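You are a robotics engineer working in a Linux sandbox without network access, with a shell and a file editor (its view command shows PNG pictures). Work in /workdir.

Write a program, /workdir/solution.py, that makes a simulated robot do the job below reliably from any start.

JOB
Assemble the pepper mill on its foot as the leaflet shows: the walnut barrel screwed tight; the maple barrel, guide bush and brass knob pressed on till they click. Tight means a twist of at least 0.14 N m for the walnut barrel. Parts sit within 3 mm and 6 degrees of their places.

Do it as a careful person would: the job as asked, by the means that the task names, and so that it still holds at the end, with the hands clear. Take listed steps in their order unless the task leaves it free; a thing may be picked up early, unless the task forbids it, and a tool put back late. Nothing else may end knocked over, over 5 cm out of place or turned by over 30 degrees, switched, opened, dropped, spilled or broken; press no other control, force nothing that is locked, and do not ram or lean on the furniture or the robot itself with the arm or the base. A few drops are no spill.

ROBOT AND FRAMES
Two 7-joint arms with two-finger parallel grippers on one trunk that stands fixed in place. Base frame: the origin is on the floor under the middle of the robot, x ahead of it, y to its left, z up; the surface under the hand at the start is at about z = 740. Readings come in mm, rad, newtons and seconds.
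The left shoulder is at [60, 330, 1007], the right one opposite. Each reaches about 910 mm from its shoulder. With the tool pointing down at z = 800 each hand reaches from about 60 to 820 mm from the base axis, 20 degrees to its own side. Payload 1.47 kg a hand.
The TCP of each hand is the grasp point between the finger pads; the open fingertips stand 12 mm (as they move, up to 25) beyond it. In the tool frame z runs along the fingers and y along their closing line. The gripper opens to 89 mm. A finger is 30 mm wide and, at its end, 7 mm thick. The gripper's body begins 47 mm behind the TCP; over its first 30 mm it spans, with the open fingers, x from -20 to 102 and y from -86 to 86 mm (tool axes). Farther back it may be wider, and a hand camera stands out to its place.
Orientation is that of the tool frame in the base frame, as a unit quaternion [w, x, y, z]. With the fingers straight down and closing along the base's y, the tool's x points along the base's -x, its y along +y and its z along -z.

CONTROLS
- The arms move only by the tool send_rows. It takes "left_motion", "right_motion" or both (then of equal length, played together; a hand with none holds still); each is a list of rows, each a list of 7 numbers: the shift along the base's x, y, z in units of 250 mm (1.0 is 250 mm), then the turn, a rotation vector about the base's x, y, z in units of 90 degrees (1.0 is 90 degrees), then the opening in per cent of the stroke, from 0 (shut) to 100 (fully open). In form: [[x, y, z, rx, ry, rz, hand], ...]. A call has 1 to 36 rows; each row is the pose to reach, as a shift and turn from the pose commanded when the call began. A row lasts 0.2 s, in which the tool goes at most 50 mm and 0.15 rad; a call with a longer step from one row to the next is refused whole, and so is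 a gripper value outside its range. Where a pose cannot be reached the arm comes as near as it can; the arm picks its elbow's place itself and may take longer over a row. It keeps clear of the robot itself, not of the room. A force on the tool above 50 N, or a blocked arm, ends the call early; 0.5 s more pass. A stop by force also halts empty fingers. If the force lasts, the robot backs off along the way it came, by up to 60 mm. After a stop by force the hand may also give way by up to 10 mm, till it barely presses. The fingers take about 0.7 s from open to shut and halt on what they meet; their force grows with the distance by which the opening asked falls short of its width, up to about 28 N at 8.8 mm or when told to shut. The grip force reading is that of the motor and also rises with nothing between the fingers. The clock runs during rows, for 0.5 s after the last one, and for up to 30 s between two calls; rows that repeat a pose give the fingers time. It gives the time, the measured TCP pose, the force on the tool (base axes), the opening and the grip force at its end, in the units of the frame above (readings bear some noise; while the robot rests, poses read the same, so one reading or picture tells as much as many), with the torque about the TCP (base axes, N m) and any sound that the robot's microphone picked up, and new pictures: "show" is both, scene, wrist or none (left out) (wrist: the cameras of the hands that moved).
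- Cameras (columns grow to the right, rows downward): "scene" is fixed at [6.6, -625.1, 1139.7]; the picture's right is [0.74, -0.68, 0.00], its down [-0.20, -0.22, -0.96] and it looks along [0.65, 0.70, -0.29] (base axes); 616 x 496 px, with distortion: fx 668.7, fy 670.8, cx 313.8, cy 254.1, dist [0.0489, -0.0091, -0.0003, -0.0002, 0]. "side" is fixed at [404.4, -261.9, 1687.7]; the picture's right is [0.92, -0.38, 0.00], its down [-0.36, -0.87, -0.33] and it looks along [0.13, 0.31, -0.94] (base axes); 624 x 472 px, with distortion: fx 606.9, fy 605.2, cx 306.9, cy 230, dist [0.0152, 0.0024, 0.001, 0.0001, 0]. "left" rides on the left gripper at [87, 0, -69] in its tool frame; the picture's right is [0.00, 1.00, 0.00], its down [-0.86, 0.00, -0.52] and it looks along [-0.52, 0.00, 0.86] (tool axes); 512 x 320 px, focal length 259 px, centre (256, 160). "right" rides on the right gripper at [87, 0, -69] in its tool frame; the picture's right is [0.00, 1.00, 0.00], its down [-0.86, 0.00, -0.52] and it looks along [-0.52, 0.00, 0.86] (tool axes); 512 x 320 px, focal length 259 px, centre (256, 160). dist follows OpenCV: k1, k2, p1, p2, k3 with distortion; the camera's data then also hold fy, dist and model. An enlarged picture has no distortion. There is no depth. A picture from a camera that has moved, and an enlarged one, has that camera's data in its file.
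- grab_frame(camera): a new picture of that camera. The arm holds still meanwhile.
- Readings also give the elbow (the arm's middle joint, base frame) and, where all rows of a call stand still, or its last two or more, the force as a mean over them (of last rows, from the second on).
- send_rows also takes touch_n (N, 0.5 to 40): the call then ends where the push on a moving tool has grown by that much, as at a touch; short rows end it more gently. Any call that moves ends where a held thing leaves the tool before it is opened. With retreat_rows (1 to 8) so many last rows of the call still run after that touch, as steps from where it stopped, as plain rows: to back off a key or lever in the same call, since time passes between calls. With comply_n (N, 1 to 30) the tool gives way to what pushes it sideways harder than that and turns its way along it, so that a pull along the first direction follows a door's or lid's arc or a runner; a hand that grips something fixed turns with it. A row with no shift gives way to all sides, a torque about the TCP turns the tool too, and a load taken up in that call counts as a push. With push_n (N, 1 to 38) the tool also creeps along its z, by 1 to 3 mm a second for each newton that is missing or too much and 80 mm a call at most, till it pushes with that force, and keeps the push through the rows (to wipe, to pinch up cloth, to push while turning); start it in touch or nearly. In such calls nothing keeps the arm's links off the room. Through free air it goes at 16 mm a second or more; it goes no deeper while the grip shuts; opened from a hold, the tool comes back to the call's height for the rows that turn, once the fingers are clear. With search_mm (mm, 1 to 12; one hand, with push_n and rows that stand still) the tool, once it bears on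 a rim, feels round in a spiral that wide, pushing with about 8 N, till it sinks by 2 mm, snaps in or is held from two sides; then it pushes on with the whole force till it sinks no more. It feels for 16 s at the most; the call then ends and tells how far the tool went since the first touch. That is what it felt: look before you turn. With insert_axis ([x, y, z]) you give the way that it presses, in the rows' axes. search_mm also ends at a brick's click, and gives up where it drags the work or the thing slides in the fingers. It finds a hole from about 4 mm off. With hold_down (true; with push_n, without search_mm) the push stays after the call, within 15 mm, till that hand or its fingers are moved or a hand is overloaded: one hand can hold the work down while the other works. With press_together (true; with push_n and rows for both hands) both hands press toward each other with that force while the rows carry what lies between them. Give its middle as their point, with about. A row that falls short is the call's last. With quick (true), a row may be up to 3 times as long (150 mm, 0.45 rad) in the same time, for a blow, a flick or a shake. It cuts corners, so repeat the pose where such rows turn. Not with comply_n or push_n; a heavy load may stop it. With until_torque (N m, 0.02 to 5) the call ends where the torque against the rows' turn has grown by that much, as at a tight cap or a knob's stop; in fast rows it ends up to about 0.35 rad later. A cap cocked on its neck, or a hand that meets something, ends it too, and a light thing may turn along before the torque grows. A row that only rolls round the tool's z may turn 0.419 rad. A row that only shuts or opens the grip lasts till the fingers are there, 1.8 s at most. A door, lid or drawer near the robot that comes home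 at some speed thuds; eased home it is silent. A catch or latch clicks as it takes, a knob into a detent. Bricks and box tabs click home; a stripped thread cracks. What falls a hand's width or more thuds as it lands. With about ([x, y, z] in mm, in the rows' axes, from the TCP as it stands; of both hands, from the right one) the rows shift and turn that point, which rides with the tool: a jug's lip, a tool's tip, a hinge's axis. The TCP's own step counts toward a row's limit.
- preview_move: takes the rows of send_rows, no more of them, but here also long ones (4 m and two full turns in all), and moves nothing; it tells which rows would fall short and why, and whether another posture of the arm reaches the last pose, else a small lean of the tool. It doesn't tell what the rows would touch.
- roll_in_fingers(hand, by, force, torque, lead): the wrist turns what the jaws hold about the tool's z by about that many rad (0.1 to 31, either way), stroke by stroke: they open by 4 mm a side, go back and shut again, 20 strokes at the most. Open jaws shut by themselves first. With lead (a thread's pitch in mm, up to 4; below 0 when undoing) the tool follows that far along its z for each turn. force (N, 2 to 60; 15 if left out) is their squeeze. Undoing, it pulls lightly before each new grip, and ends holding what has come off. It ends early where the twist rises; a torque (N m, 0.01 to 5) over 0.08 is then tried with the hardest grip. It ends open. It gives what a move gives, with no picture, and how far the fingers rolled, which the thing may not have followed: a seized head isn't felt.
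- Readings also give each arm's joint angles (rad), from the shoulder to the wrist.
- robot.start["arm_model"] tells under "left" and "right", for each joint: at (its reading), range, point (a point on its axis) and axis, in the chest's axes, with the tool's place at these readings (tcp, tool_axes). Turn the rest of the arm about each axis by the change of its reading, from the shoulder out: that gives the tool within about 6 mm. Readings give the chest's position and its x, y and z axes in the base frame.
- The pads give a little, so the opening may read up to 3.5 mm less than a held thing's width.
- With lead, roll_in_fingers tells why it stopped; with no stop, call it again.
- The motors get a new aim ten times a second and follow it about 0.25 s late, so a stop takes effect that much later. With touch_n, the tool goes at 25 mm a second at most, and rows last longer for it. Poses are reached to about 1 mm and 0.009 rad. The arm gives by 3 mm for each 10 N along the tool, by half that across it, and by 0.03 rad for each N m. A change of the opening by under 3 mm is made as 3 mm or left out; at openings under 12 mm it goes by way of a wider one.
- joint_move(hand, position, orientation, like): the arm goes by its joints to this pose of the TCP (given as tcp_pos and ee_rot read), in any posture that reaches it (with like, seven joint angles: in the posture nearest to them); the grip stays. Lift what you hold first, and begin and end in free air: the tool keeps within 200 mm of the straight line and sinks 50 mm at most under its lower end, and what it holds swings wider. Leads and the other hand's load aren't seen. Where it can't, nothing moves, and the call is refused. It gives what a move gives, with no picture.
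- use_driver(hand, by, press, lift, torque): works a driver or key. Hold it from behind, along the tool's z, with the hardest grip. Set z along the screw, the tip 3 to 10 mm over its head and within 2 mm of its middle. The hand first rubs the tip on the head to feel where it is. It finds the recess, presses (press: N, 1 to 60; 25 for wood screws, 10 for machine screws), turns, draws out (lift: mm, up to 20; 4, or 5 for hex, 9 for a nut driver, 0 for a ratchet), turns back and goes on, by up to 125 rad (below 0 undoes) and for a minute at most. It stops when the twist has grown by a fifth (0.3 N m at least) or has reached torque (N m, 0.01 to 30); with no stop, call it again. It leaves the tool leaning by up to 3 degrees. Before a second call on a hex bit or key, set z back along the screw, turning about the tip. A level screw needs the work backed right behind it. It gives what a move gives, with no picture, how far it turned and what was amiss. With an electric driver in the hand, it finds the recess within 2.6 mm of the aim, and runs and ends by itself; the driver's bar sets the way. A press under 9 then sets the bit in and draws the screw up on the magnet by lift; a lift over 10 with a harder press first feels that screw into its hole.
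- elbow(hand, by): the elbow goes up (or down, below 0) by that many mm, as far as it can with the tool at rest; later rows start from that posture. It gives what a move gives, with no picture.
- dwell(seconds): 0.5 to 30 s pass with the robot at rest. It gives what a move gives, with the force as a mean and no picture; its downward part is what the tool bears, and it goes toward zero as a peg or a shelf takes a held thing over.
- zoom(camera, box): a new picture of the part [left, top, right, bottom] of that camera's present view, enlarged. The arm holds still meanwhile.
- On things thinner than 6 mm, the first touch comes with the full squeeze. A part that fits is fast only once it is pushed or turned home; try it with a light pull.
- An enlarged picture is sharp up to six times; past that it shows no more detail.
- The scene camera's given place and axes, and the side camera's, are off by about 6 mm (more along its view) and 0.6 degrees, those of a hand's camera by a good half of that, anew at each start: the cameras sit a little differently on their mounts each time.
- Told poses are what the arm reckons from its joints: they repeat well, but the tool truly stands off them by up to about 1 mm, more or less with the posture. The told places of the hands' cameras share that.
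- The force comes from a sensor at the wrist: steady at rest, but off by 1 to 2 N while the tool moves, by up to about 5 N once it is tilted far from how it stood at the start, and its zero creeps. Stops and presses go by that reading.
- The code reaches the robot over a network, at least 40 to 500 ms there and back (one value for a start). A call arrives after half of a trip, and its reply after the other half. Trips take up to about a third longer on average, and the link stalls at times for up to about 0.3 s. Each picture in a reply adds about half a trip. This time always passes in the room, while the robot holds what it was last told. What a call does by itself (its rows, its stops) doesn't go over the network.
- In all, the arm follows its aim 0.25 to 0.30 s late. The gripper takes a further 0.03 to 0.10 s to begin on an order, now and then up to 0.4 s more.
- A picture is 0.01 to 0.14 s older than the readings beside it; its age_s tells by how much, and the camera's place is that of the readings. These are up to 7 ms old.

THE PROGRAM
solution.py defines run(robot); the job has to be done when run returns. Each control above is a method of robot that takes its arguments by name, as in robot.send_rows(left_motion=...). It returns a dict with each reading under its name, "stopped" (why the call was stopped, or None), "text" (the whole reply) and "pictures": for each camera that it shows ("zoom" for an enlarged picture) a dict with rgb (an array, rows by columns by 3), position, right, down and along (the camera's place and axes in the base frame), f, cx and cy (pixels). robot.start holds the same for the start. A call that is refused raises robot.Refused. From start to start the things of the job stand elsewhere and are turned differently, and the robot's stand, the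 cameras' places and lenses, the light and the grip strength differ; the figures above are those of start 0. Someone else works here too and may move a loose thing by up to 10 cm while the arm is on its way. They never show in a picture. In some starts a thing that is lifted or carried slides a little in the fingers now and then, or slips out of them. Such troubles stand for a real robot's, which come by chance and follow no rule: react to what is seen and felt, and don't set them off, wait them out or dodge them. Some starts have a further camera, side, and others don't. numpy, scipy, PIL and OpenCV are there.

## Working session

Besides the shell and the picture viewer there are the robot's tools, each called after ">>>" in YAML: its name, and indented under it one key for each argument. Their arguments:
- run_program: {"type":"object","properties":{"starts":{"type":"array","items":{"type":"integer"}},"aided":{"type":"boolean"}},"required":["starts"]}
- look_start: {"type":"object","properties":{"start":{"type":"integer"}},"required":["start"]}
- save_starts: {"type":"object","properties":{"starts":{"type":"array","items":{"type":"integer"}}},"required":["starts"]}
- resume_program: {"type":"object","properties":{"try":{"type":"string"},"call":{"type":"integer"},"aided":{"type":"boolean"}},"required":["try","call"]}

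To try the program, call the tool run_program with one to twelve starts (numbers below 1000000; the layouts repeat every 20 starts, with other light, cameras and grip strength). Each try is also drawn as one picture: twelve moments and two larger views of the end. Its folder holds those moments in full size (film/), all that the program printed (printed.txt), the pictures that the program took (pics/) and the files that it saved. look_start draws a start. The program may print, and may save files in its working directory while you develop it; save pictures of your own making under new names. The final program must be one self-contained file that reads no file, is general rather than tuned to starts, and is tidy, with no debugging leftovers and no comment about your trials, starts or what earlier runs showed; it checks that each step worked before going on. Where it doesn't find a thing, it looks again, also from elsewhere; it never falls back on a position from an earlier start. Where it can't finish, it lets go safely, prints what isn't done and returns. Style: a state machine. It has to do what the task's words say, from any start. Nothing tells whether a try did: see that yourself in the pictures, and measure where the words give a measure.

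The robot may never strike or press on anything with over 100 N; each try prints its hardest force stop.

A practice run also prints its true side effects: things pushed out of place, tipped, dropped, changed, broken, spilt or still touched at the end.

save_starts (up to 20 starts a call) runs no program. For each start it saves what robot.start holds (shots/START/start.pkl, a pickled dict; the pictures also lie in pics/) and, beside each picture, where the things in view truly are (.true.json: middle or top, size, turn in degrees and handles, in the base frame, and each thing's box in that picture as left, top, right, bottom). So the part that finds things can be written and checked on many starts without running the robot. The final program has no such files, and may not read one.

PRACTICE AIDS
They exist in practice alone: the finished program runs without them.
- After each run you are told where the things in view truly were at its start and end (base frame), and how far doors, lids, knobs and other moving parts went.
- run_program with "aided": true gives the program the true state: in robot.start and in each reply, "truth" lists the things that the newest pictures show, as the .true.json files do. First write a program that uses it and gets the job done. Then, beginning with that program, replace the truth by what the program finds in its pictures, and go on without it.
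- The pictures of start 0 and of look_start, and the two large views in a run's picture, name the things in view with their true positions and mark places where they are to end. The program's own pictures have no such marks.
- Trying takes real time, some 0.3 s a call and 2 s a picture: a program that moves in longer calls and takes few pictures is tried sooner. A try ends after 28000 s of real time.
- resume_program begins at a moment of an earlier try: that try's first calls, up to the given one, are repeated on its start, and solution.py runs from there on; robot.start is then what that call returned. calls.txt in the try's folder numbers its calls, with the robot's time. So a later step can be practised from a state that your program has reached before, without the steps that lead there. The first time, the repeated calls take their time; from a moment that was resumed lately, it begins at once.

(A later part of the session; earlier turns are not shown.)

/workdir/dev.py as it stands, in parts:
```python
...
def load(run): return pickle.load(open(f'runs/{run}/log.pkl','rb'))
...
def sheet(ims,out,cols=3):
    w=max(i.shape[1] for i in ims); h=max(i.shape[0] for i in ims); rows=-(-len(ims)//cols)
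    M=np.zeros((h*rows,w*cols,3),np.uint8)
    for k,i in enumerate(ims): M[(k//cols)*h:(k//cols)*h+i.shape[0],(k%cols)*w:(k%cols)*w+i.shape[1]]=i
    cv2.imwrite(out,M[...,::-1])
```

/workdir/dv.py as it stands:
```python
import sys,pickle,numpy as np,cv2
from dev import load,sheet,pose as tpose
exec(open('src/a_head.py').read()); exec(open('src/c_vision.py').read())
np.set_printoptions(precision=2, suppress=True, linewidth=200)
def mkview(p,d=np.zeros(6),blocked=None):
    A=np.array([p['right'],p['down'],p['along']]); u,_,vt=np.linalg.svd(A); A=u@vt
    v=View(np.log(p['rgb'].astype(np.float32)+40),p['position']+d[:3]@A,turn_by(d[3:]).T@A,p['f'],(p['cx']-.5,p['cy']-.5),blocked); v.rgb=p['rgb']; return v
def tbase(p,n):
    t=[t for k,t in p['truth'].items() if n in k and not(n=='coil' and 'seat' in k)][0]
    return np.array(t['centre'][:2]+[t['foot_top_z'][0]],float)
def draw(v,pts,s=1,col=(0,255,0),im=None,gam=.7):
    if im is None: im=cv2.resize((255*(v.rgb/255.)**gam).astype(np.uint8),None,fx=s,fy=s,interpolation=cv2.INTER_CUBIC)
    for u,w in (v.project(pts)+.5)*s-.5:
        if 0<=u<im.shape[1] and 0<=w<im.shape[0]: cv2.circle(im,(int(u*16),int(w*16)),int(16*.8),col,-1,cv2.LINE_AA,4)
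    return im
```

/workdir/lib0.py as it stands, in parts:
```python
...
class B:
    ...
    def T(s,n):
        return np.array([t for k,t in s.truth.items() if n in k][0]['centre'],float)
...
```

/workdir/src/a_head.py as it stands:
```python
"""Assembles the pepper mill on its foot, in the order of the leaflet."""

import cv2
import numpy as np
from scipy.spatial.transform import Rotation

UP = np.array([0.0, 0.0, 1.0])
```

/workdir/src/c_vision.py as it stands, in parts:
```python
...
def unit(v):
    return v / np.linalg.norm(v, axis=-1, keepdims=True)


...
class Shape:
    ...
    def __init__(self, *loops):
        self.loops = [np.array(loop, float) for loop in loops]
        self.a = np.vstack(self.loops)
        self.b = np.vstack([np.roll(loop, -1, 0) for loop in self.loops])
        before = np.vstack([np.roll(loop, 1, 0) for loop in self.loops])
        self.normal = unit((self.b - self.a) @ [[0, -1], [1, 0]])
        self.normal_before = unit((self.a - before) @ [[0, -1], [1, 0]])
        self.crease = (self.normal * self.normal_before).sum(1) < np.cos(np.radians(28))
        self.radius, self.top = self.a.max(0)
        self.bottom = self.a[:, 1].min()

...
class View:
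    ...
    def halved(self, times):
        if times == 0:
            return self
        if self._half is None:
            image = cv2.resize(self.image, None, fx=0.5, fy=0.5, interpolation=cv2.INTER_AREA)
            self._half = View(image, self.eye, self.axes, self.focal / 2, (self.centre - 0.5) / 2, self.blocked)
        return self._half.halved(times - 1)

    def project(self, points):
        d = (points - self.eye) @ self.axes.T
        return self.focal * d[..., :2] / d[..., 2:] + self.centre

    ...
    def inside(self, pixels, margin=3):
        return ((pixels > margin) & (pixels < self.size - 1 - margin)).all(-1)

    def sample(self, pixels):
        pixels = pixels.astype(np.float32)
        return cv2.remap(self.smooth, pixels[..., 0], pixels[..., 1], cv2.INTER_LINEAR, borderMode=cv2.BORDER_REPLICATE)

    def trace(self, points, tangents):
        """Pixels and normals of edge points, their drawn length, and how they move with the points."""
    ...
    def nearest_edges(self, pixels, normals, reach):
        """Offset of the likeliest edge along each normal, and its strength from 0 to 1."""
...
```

View /workdir/tmp/a.png

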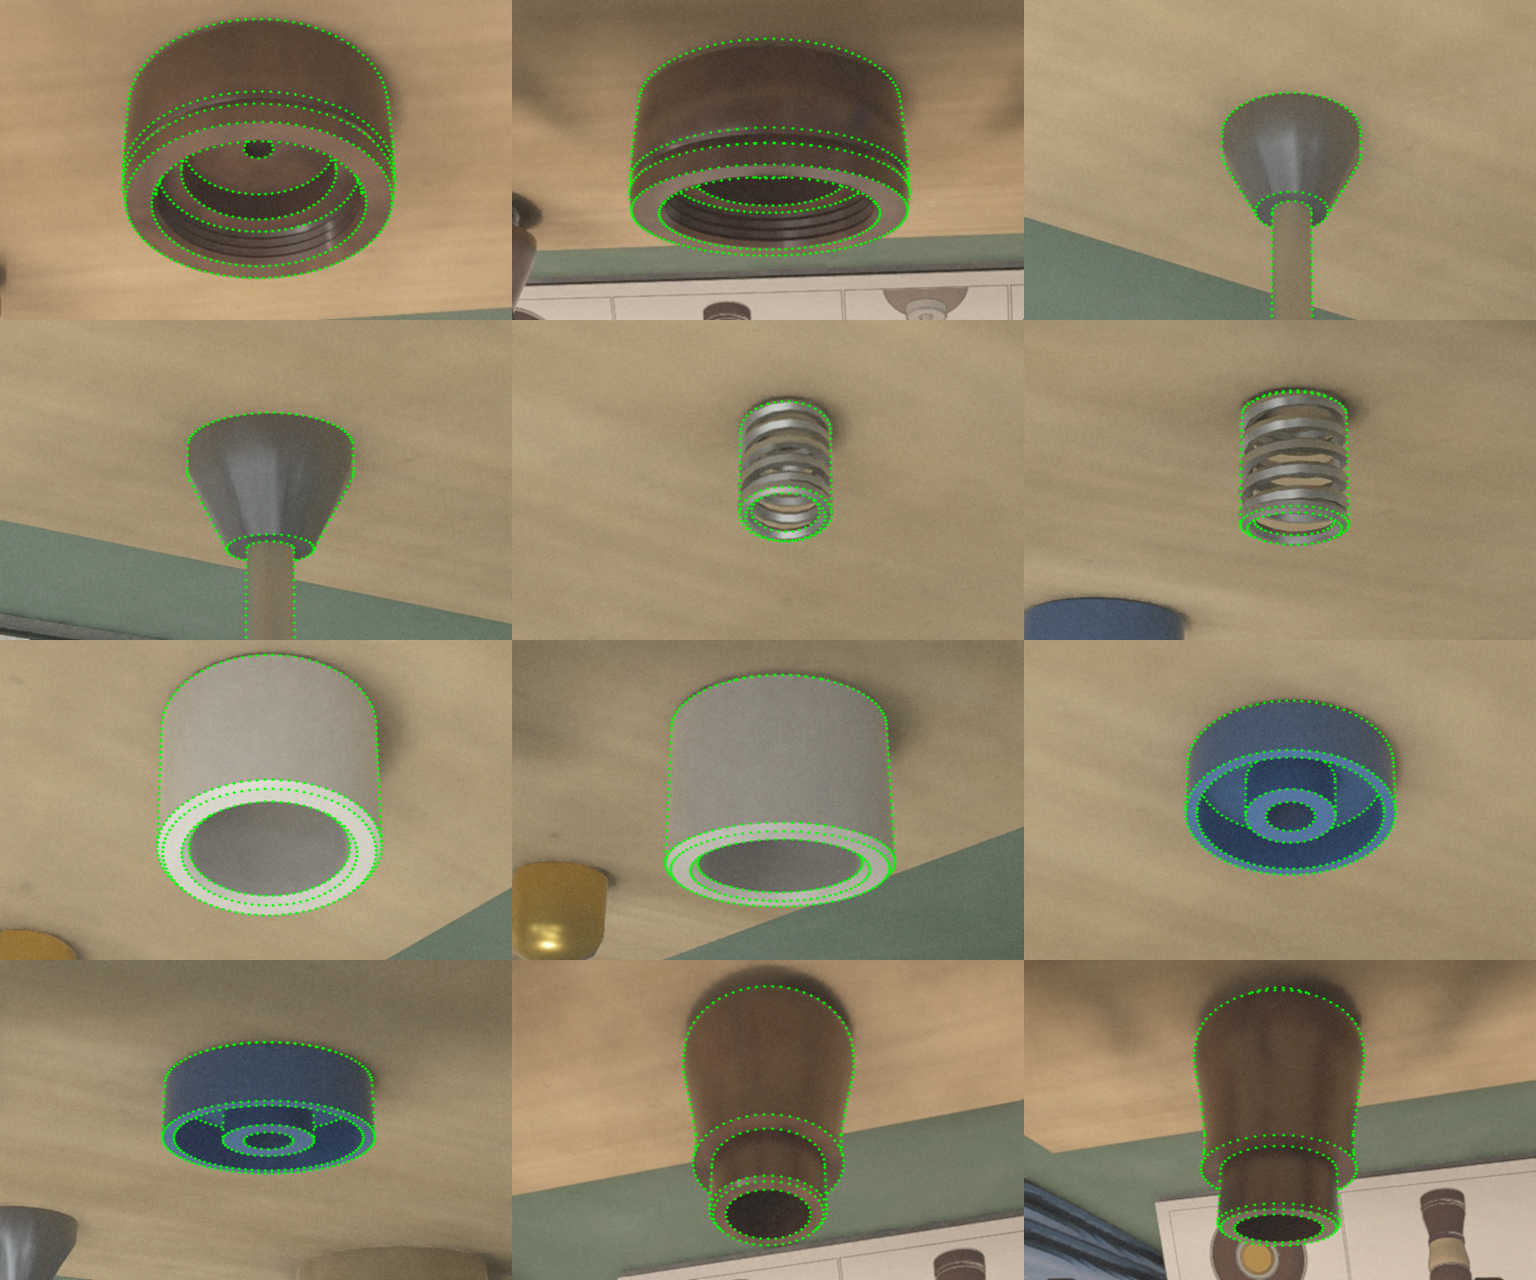

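View /workdir/tmp/b.png

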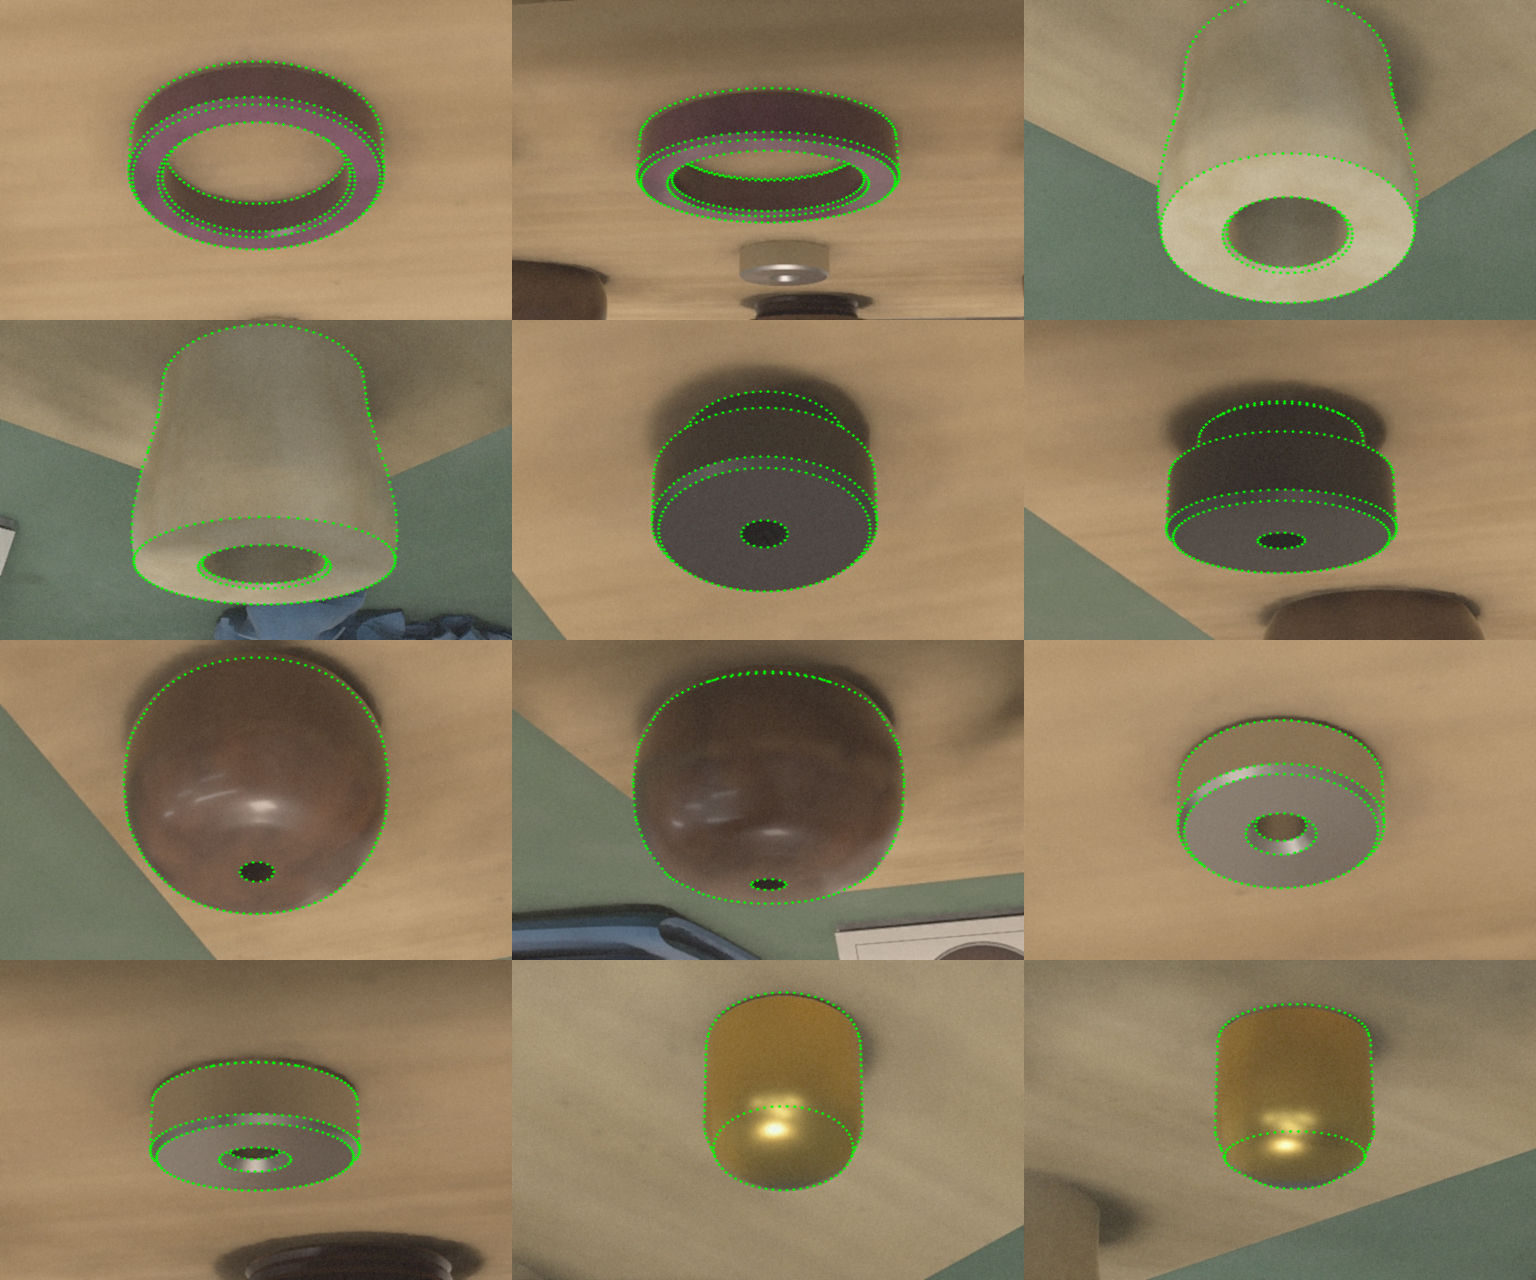

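```bash
cd /workdir && sed -i 's/np.radians(28)/np.radians(38)/' src/c_vision.py && cat > fing.py <<'E'
from dv import *
BA=pickle.load(open('tmp/ba.pkl','rb'))
def tipz(w): return 55*np.cos(np.arcsin((w/2-8.9)/55))-30
SEG=np.array([[(14,2.8,-1),(14,5.8,-1)],[(15,7,-4),(15,7,-13)],[(15,9.5,-15),(15,12.5,-15)],[(15,14,-17),(15,14,-28)],[(10,0,-1),(-10,0,-1)],[(-14,0,-6),(-14,0,-30)]],float)
def segpts(SEG,w):
    P=[];T=[];K=[];S=[]
    for k,(a,b) in enumerate(SEG):
        t=np.linspace(0,1,10)[:,None]
        for s in(1,-1):
            P.append((a+t*(b-a)+[0,w/2,tipz(w)])*[1,s,1]); T.append(np.tile(unit(b-a)*[1,s,1],(10,1))); K+=[k]*10; S+=[s]*10
    return np.vstack(P),np.vstack(T),np.array(K),np.array(S)
obs=[]
for r in('011_start1','012_start2','012_start5'):
    L=load(r)
    for h in('left','right'):
        Ms=[]
        for p in L:
            if p['cam']==h:
                t,R=tpose(p,h); A=np.array([p['right'],p['down'],p['along']]); Ms.append(np.r_[R.T@(p['position']-t),(A@R).ravel()])
        M=np.mean(Ms,0); print(r,h,M[:3],np.std(Ms,0)[:3],np.round(M[9:],4),np.round(M[3:6],4))
        for p in L:
            w=p['state'][h+'_opening']
            if p['cam']==h and p['tag'].startswith('finger') and 15<w<70 and p['f']>300:
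                q=dict(p); q['position']=M[:3]; q['right'],q['down'],q['along']=M[3:].reshape(3,3)
                obs.append(dict(v=mkview(q,BA[(r,h)]),w=w,cam=(r,h),d=np.zeros(3)))
for lev,reach in[(2,3),(2,3),(1,3),(1,3),(1,3),(0,3),(0,3),(0,2),(0,2),(0,2)]:
    N=18; H=np.eye(N)/1.**2; g=np.zeros(N); sh=[]
    for o in obs:
        v=o['v'].halved(lev); P,T,K,S=segpts(SEG,o['w']); P=P+o['d']; px,n,l,sl=v.trace(P,T); ok=v.inside(px); off,st=v.nearest_edges(px,n,reach); w=ok*st*np.maximum(1-(off/(reach+.3))**2,0)**2
        J=np.zeros((len(P),N))
        for c in range(3): J[np.arange(len(P)),K*3+c]=sl[:,c]*(S if c==1 else 1)
        Hj=sl.T@(w[:,None]*sl)+np.eye(3)/.3**2; B=sl.T@(w[:,None]*J); gj=sl.T@(w*off)-o['d']/.3**2; Hi=np.linalg.inv(Hj)
        H+=J.T@(w[:,None]*J)-B.T@Hi@B; g+=J.T@(w*off)-B.T@Hi@gj; o['bk']=Hi,gj,B; sh.append(w.sum()/ok.sum())
    dx=np.linalg.solve(H,g); SEG=SEG+dx.reshape(6,1,3)
    for o in obs: Hi,gj,B=o['bk']; o['d']=o['d']+Hi@(gj-B@dx)
print(np.round(sh,2)); print(np.round(SEG,2).tolist())
for o in obs: print(o['cam'],o['w'],round(o['v'].focal),o['d'])
sheet([draw(o['v'],segpts(SEG,o['w'])[0]+o['d'],s=1.5) for o in obs[-6:]],'tmp/a.png',2)
E
python3 fing.py
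```

```text
011_start1 left [ 86.42   0.73 -70.57] [0.35 0.16 0.14] [-0.52 -0.    0.86] [-0.  1.  0.]
011_start1 right [ 87.39   0.68 -69.49] [0.19 0.18 0.23] [-0.52 -0.    0.86] [-0.  1.  0.]
012_start2 left [ 85.54   0.28 -70.09] [0.24 0.51 0.29] [-0.52 -0.    0.86] [-0.  1.  0.]
012_start2 right [ 86.2   0.8 -68.9] [0.26 0.2  0.25] [-0.52 -0.    0.86] [0. 1. 0.]
012_start5 left [ 85.66   0.56 -70.31] [0.54 0.19 0.26] [-0.52 -0.    0.86] [0. 1. 0.]
012_start5 right [ 86.77   1.15 -69.11] [0.27 0.18 0.2 ] [-0.52 -0.    0.86] [0. 1. 0.]
[0.58 0.6  0.72 0.66 0.66 0.66 0.64 0.76 0.64 0.66 0.64 0.66 0.71 0.72 0.65 0.7  0.65 0.66 0.7  0.66]
[[[12.03, 2.8, 2.1], [12.03, 5.8, 2.1]], [[15.84, 6.96, -4.0], [15.84, 6.96, -13.0]], [[16.14, 9.5, -16.4], [16.14, 12.5, -16.4]], [[19.56, 11.04, -17.0], [19.56, 11.04, -28.0]], [[10.0, 0.11, -1.31], [-10.0, 0.11, -1.31]], [[-14.64, 0.1, -6.0], [-14.64, 0.1, -30.0]]]
('011_start1', 'left') 52.9 690 [-0.12 -0.72 -0.36]
('011_start1', 'left') 52.9 690 [-0.2  -0.66 -0.02]
('011_start1', 'left') 26.9 690 [-0.17 -0.73 -0.43]
('011_start1', 'left') 26.9 690 [-0.21 -0.73 -0.47]
('011_start1', 'right') 52.9 690 [0.22 0.68 0.25]
('011_start1', 'right') 52.9 690 [0.35 0.54 0.09]
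('011_start1', 'right') 26.9 690 [0.17 0.65 0.17]
('011_start1', 'right') 26.9 690 [0.1  0.66 0.28]
('012_start2', 'left') 52.8 441 [-0.67  0.15 -0.01]
('012_start2', 'left') 26.8 441 [-0.46  0.14 -0.07]
('012_start2', 'left') 26.8 828 [-0.47  0.14 -0.01]
('012_start2', 'right') 52.8 441 [-0.11 -0.39  0.25]
('012_start2', 'right') 26.8 441 [ 0.06 -0.37  0.21]
('012_start2', 'right') 26.8 828 [ 0.11 -0.37  0.22]
('012_start5', 'left') 52.7 441 [ 0.6   0.09 -0.34]
('012_start5', 'left') 26.9 441 [ 0.42  0.08 -0.  ]
('012_start5', 'left') 26.9 828 [ 0.55  0.08 -0.08]
('012_start5', 'right') 52.7 441 [ 0.    0.01 -0.1 ]
('012_start5', 'right') 26.9 441 [-0.08  0.04  0.22]
('012_start5', 'right') 26.9 828 [-0.08  0.04  0.21]
```

View /workdir/tmp/a.png

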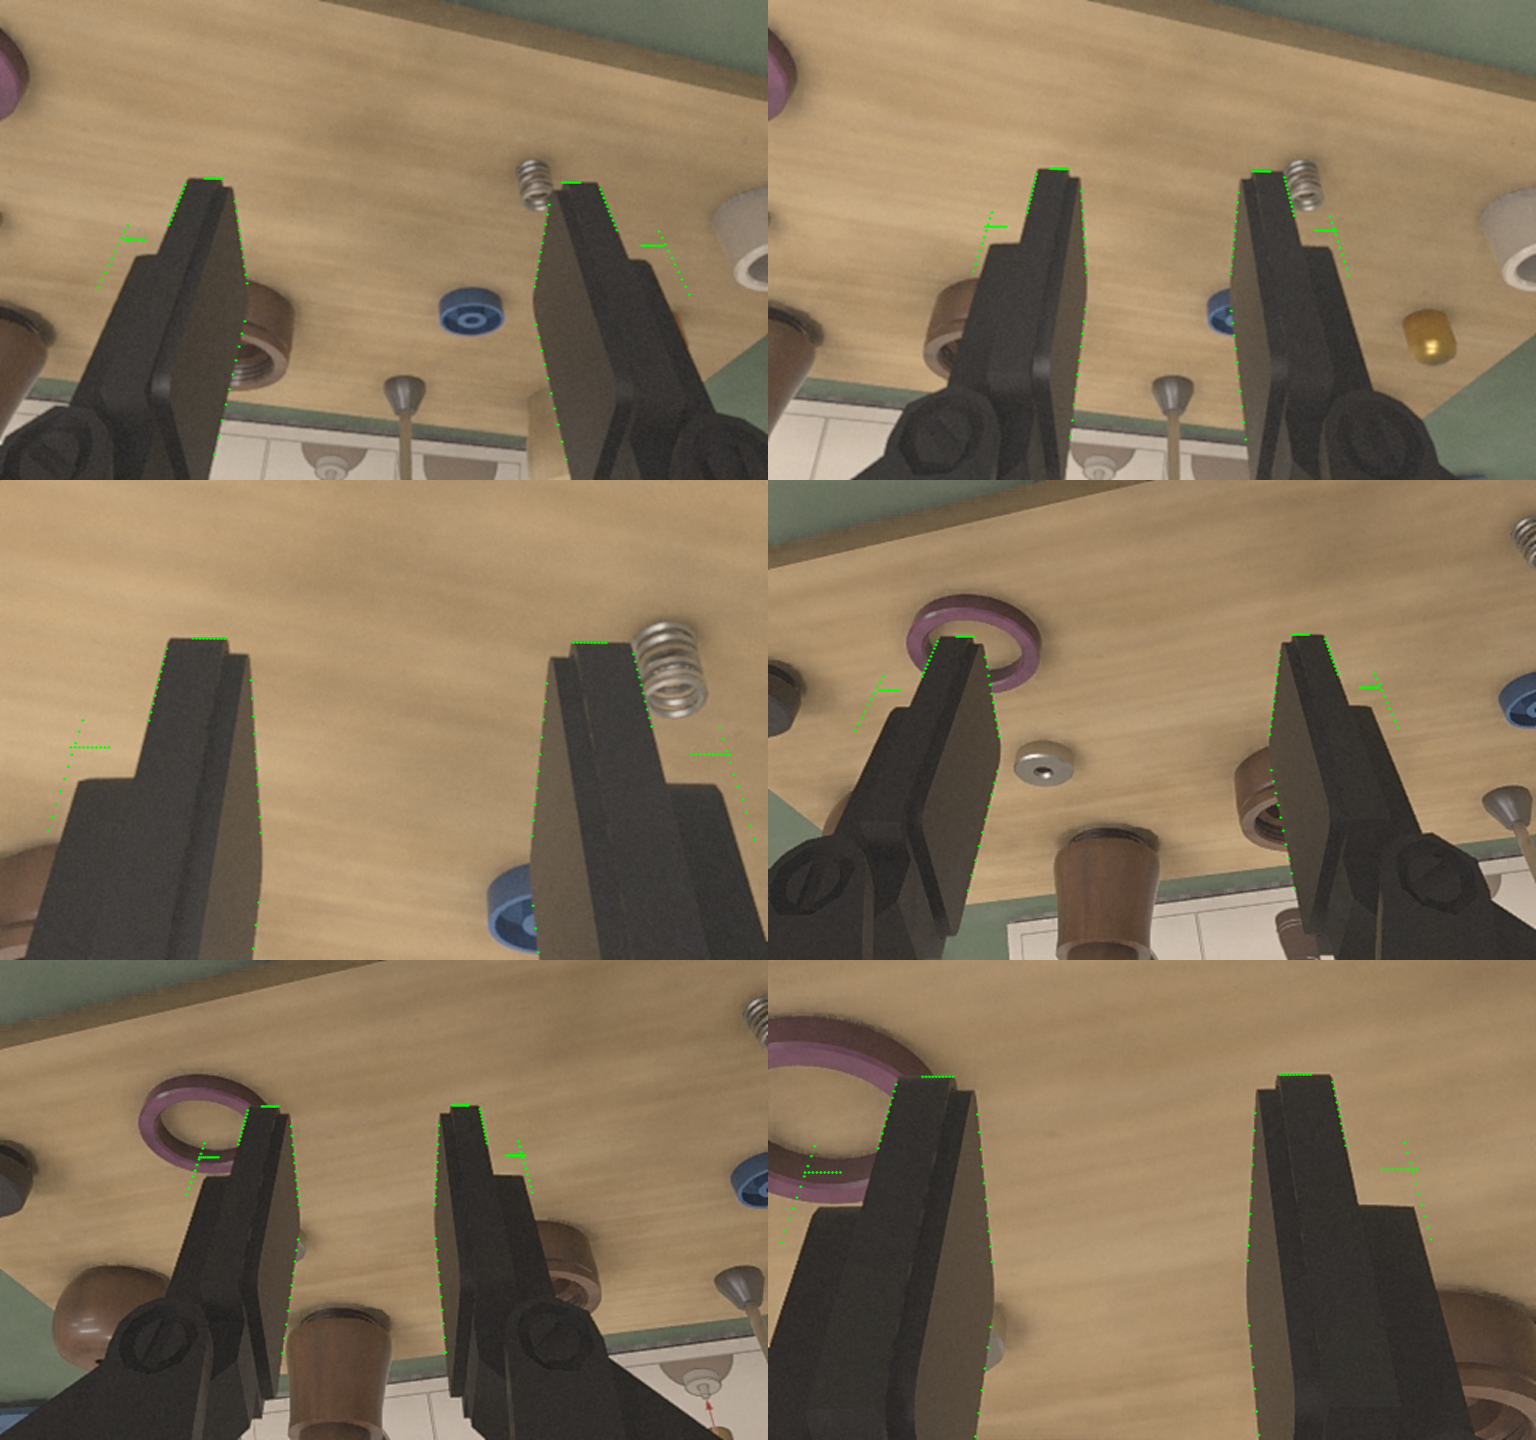

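```bash
cd /workdir && sed -i 's/^SEG=np.array.*/SEG=np.array([[(14.8,2.8,-1.5),(14.8,6,-1.5)],[(15.8,7,-5),(15.8,7,-16)],[(11,9,-15.3),(11,12,-15.3)],[(11,13,-17),(11,13,-30)],[(10,0.1,-1.3),(-10,0.1,-1.3)],[(-14.6,0.1,-6),(-14.6,0.1,-30)]],float)/' fing.py && python3 fing.py | tail -22
```

```text
[0.87 0.81 0.88 0.89 0.85 0.9  0.94 0.98 0.85 0.94 0.92 0.84 0.94 0.93 0.85 0.95 0.93 0.89 0.94 0.92]
[[[14.87, 2.8, -1.44], [14.87, 6.0, -1.44]], [[15.87, 6.95, -5.0], [15.87, 6.95, -16.0]], [[5.85, 9.0, -9.57], [5.85, 12.0, -9.57]], [[7.92, 13.91, -17.0], [7.92, 13.91, -30.0]], [[10.0, 0.09, -1.44], [-10.0, 0.09, -1.44]], [[-14.6, 0.09, -6.0], [-14.6, 0.09, -30.0]]]
('011_start1', 'left') 52.9 690 [-0.2  -0.71 -0.45]
('011_start1', 'left') 52.9 690 [-0.08 -0.68 -0.13]
('011_start1', 'left') 26.9 690 [-0.15 -0.73 -0.36]
('011_start1', 'left') 26.9 690 [-0.02 -0.72 -0.47]
('011_start1', 'right') 52.9 690 [0.24 0.69 0.31]
('011_start1', 'right') 52.9 690 [0.35 0.53 0.12]
('011_start1', 'right') 26.9 690 [0.21 0.65 0.28]
('011_start1', 'right') 26.9 690 [0.15 0.67 0.28]
('012_start2', 'left') 52.8 441 [-0.74  0.18  0.09]
('012_start2', 'left') 26.8 441 [-0.58  0.15 -0.07]
('012_start2', 'left') 26.8 828 [-0.53  0.16 -0.07]
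('012_start2', 'right') 52.8 441 [-0.16 -0.4   0.33]
('012_start2', 'right') 26.8 441 [-0.02 -0.36  0.19]
('012_start2', 'right') 26.8 828 [ 0.07 -0.36  0.15]
('012_start5', 'left') 52.7 441 [ 0.65  0.11 -0.18]
('012_start5', 'left') 26.9 441 [0.48 0.08 0.01]
('012_start5', 'left') 26.9 828 [ 0.61  0.07 -0.05]
('012_start5', 'right') 52.7 441 [-0.06  0.02 -0.02]
('012_start5', 'right') 26.9 441 [-0.15  0.05  0.03]
('012_start5', 'right') 26.9 828 [-0.1   0.05  0.05]
```

View /workdir/tmp/a.png

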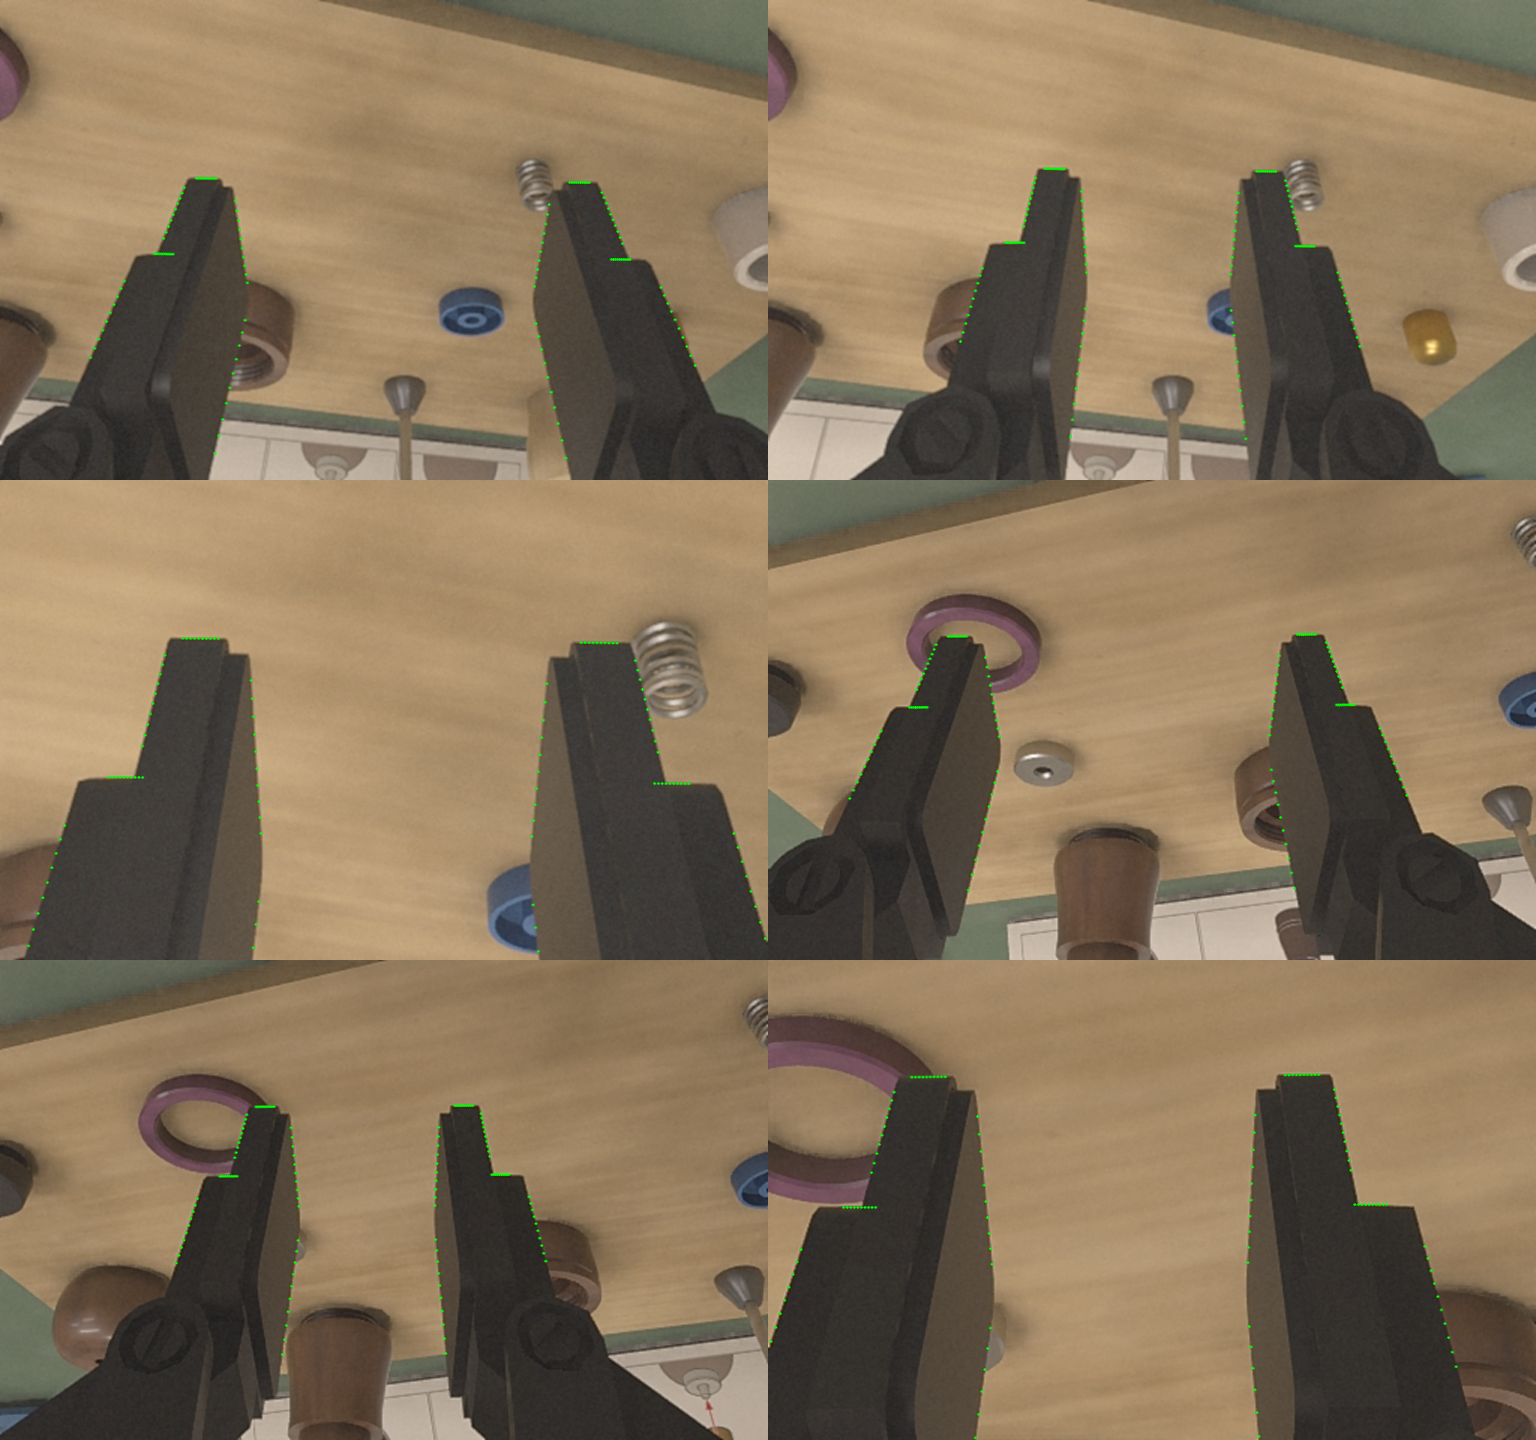

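```bash
cd /workdir && python3 - <<'E'
from dv import *
np.set_printoptions(precision=3)
for r in('011_start1','012_start2','012_start5'):
    L=load(r)
    for h in('left','right'):
        A=[];y=[];rv=[];last=None
        for p in L:
            if p['cam']==h:
                t,R=tpose(p,h)
                if last is not None and np.allclose(t,last): continue
                last=t
                A.append(np.c_[R,np.eye(3)]); y.append(p['position']-t); X=np.array([p['right'],p['down'],p['along']])@R; rv.append(Rotation.from_matrix(X).as_rotvec())
        A=np.vstack(A); y=np.hstack(y); x=np.linalg.lstsq(A,y,rcond=None)[0]; x1=np.linalg.lstsq(A[:,:3],y,rcond=None)[0]
        print(r,h,x,(y-A@x).reshape(-1,3).std(0),(y-A[:,:3]@x1).reshape(-1,3).std(0),np.std(rv,0),np.mean(rv,0))
        if r=='012_start5' and h=='left': print((y-A[:,:3]@x1).reshape(-1,3).T.round(1))
E
```

```text
011_start1 left [ 86.389  -0.846 -70.035  -0.628   1.405   0.557] [0.121 0.187 0.126] [0.279 0.202 0.127] [0.    0.001 0.001] [ 0.424  0.425 -1.53 ]
011_start1 right [ 86.647  -0.128 -69.6    -0.491   0.94   -0.427] [0.185 0.138 0.186] [0.23  0.163 0.208] [0.001 0.001 0.001] [ 0.424  0.426 -1.529]
012_start2 left [ 86.785   0.383 -69.672   0.968   0.276   0.998] [0.169 0.221 0.275] [0.222 0.296 0.28 ] [0.001 0.001 0.001] [ 0.425  0.425 -1.528]
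012_start2 right [ 86.38   -0.203 -69.554   0.634   0.883  -0.515] [0.219 0.252 0.197] [0.26  0.256 0.206] [0.001 0.001 0.001] [ 0.425  0.426 -1.528]
012_start5 left [ 86.656   0.387 -68.821   0.164   0.251   1.867] [0.166 0.191 0.338] [0.304 0.198 0.345] [0.001 0.001 0.001] [ 0.425  0.426 -1.527]
[[-1.2 -0.7 -0.   0.1 -0.2 -0.   0.1  0.  -0.1  0.3 -0.1  0.2  0.2  0.1  0.3  0.1  0.2  0.3  0.2  0.   0.4 -0.3 -0.   0.   0.2 -0.1 -0.1 -0.1  0.2]
 [ 0.2 -0.1 -0.   0.3  0.1  0.3 -0.2  0.1 -0.2 -0.3 -0.4 -0.1  0.4  0.2 -0.   0.2  0.1  0.1 -0.1 -0.1 -0.3  0.1  0.3 -0.   0.2 -0.1 -0.   0.1  0.1]
 [ 0.4  0.1  0.1  0.2 -0.4 -0.1 -0.   0.  -0.2  0.1 -0.2 -0.1  1.1  0.2 -0.   0.1  0.1 -0.   0.2  0.1  0.  -0.6  0.9  0.1 -0.3 -0.2 -0.6 -0.1  0. ]]
012_start5 right [ 86.324   0.402 -69.247  -0.142   0.855  -0.344] [0.202 0.201 0.251] [0.229 0.201 0.261] [0.001 0.001 0.001] [ 0.426  0.427 -1.527]
```

```bash
cd /workdir
cat e7.py | head -60; python3 - <<'E'
from dv import *
import json
ims=[];out=[]
for s in range(20):
    st=pickle.load(open(f'shots/{s}/start.pkl','rb'))
    for h in('left','right'):
        p=st['pictures'][h]; T={t['name']:t for t in json.load(open(f'shots/{s}/pics/000_{h}.true.json'))['things']}; v=mkview(p)
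        B=np.array(T['assembly board']['centre']); G=np.array([[B[0]+a,B[1]+b,754] for a in np.linspace(-120,-30,8) for b in np.linspace(-200,200,20)])
        px=v.project(G); px=px[v.inside(px)&(px[:,1]<190)]; c=v.sample(px[None])[0]; m=np.median(c,0)
        Gt=G+[0,0,-14]; Gt[:,0]=B[0]-150; px=v.project(Gt); px=px[v.inside(px)]; t=np.median(v.sample(px[None])[0],0) if len(px) else m*np.nan
        out.append([m[1],m[0]-m[1],m[1]-m[2],t[0]-t[1],t[1]-t[2],v.faint])
        if h=='left': ims.append(cv2.resize(p['rgb'],None,fx=.75,fy=.75))
o=np.array(out); np.set_printoptions(precision=3); print(np.nanmin(o,0),np.nanmedian(o,0),np.nanmax(o,0))
sheet(ims,'tmp/a.png',4)
E
```

```text
def azim(h,P,off=-55):
    s=1 if h=='left' else -1
    return np.degrees(np.arctan2(P[1]-330*s,P[0]-60))+s*off
def park(b,h):
    s=1 if h=='left' else -1
    b.move(h,[480,230*s,1000],att(-70*s,TILT))
def press(b,h,n,top=36):
    for i in range(30):
        b.move(h,b.pos(h)-0.8*UP,hold=2); b.rep(h,'press %d'%i)
        if b.st[h+'_wrist_force'][2]>top: break
    trs(b,n,'foot')
    b.move(h,b.pos(h)+0.2*b.st[h+'_wrist_force'][2]*UP,hold=2); b.rep(h,'relax')
def run(robot):
    b=B(robot); b.camera('scene')
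    try:
        b.grip={'left':0,'right':0}
        release(b,'right',33); park(b,'right'); release(b,'left',57); park(b,'left'); trs(b,'foot','walnut')
        F=base(b,'foot')
        h='right'
        thread(b,h,'band',47,1,1.5,822); release(b,h,47); trs(b,'band','foot'); b.look('scene',F+80*UP,70,'band'); park(b,h)
        h='left'
        thread(b,h,'maple',53,26,6,828); press(b,h,'maple'); release(b,h,53); trs(b,'maple','foot'); b.look('scene',F+100*UP,70,'maple'); park(b,h)
        h='right'
        thread(b,h,'bush',32,7.5,3,862); press(b,h,'bush'); release(b,h,32); trs(b,'bush','foot'); b.look('scene',F+120*UP,70,'bush')
        thread(b,h,'head',55,6,8,868); release(b,h,55); trs(b,'head','foot'); b.look('scene',F+130*UP,70,'head')
        thread(b,h,'collar',26,1,1.5,900); release(b,h,26); trs(b,'collar','foot'); b.look('scene',F+150*UP,70,'collar'); park(b,h)
        h='left'
        thread(b,h,'knob',20,3,4,908); press(b,h,'knob'); release(b,h,20); trs(b,'knob','foot'); b.look('scene',F+150*UP,70,'knob'); park(b,h)
        b.look('scene',F+90*UP,110,'all')
    finally: b.save()
[ 5.04   0.109  0.223 -0.126  0.098  0.018] [ 5.192  0.155  0.27  -0.079  0.147  0.025] [ 5.379  0.198  0.33  -0.026  0.198  0.033]
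```

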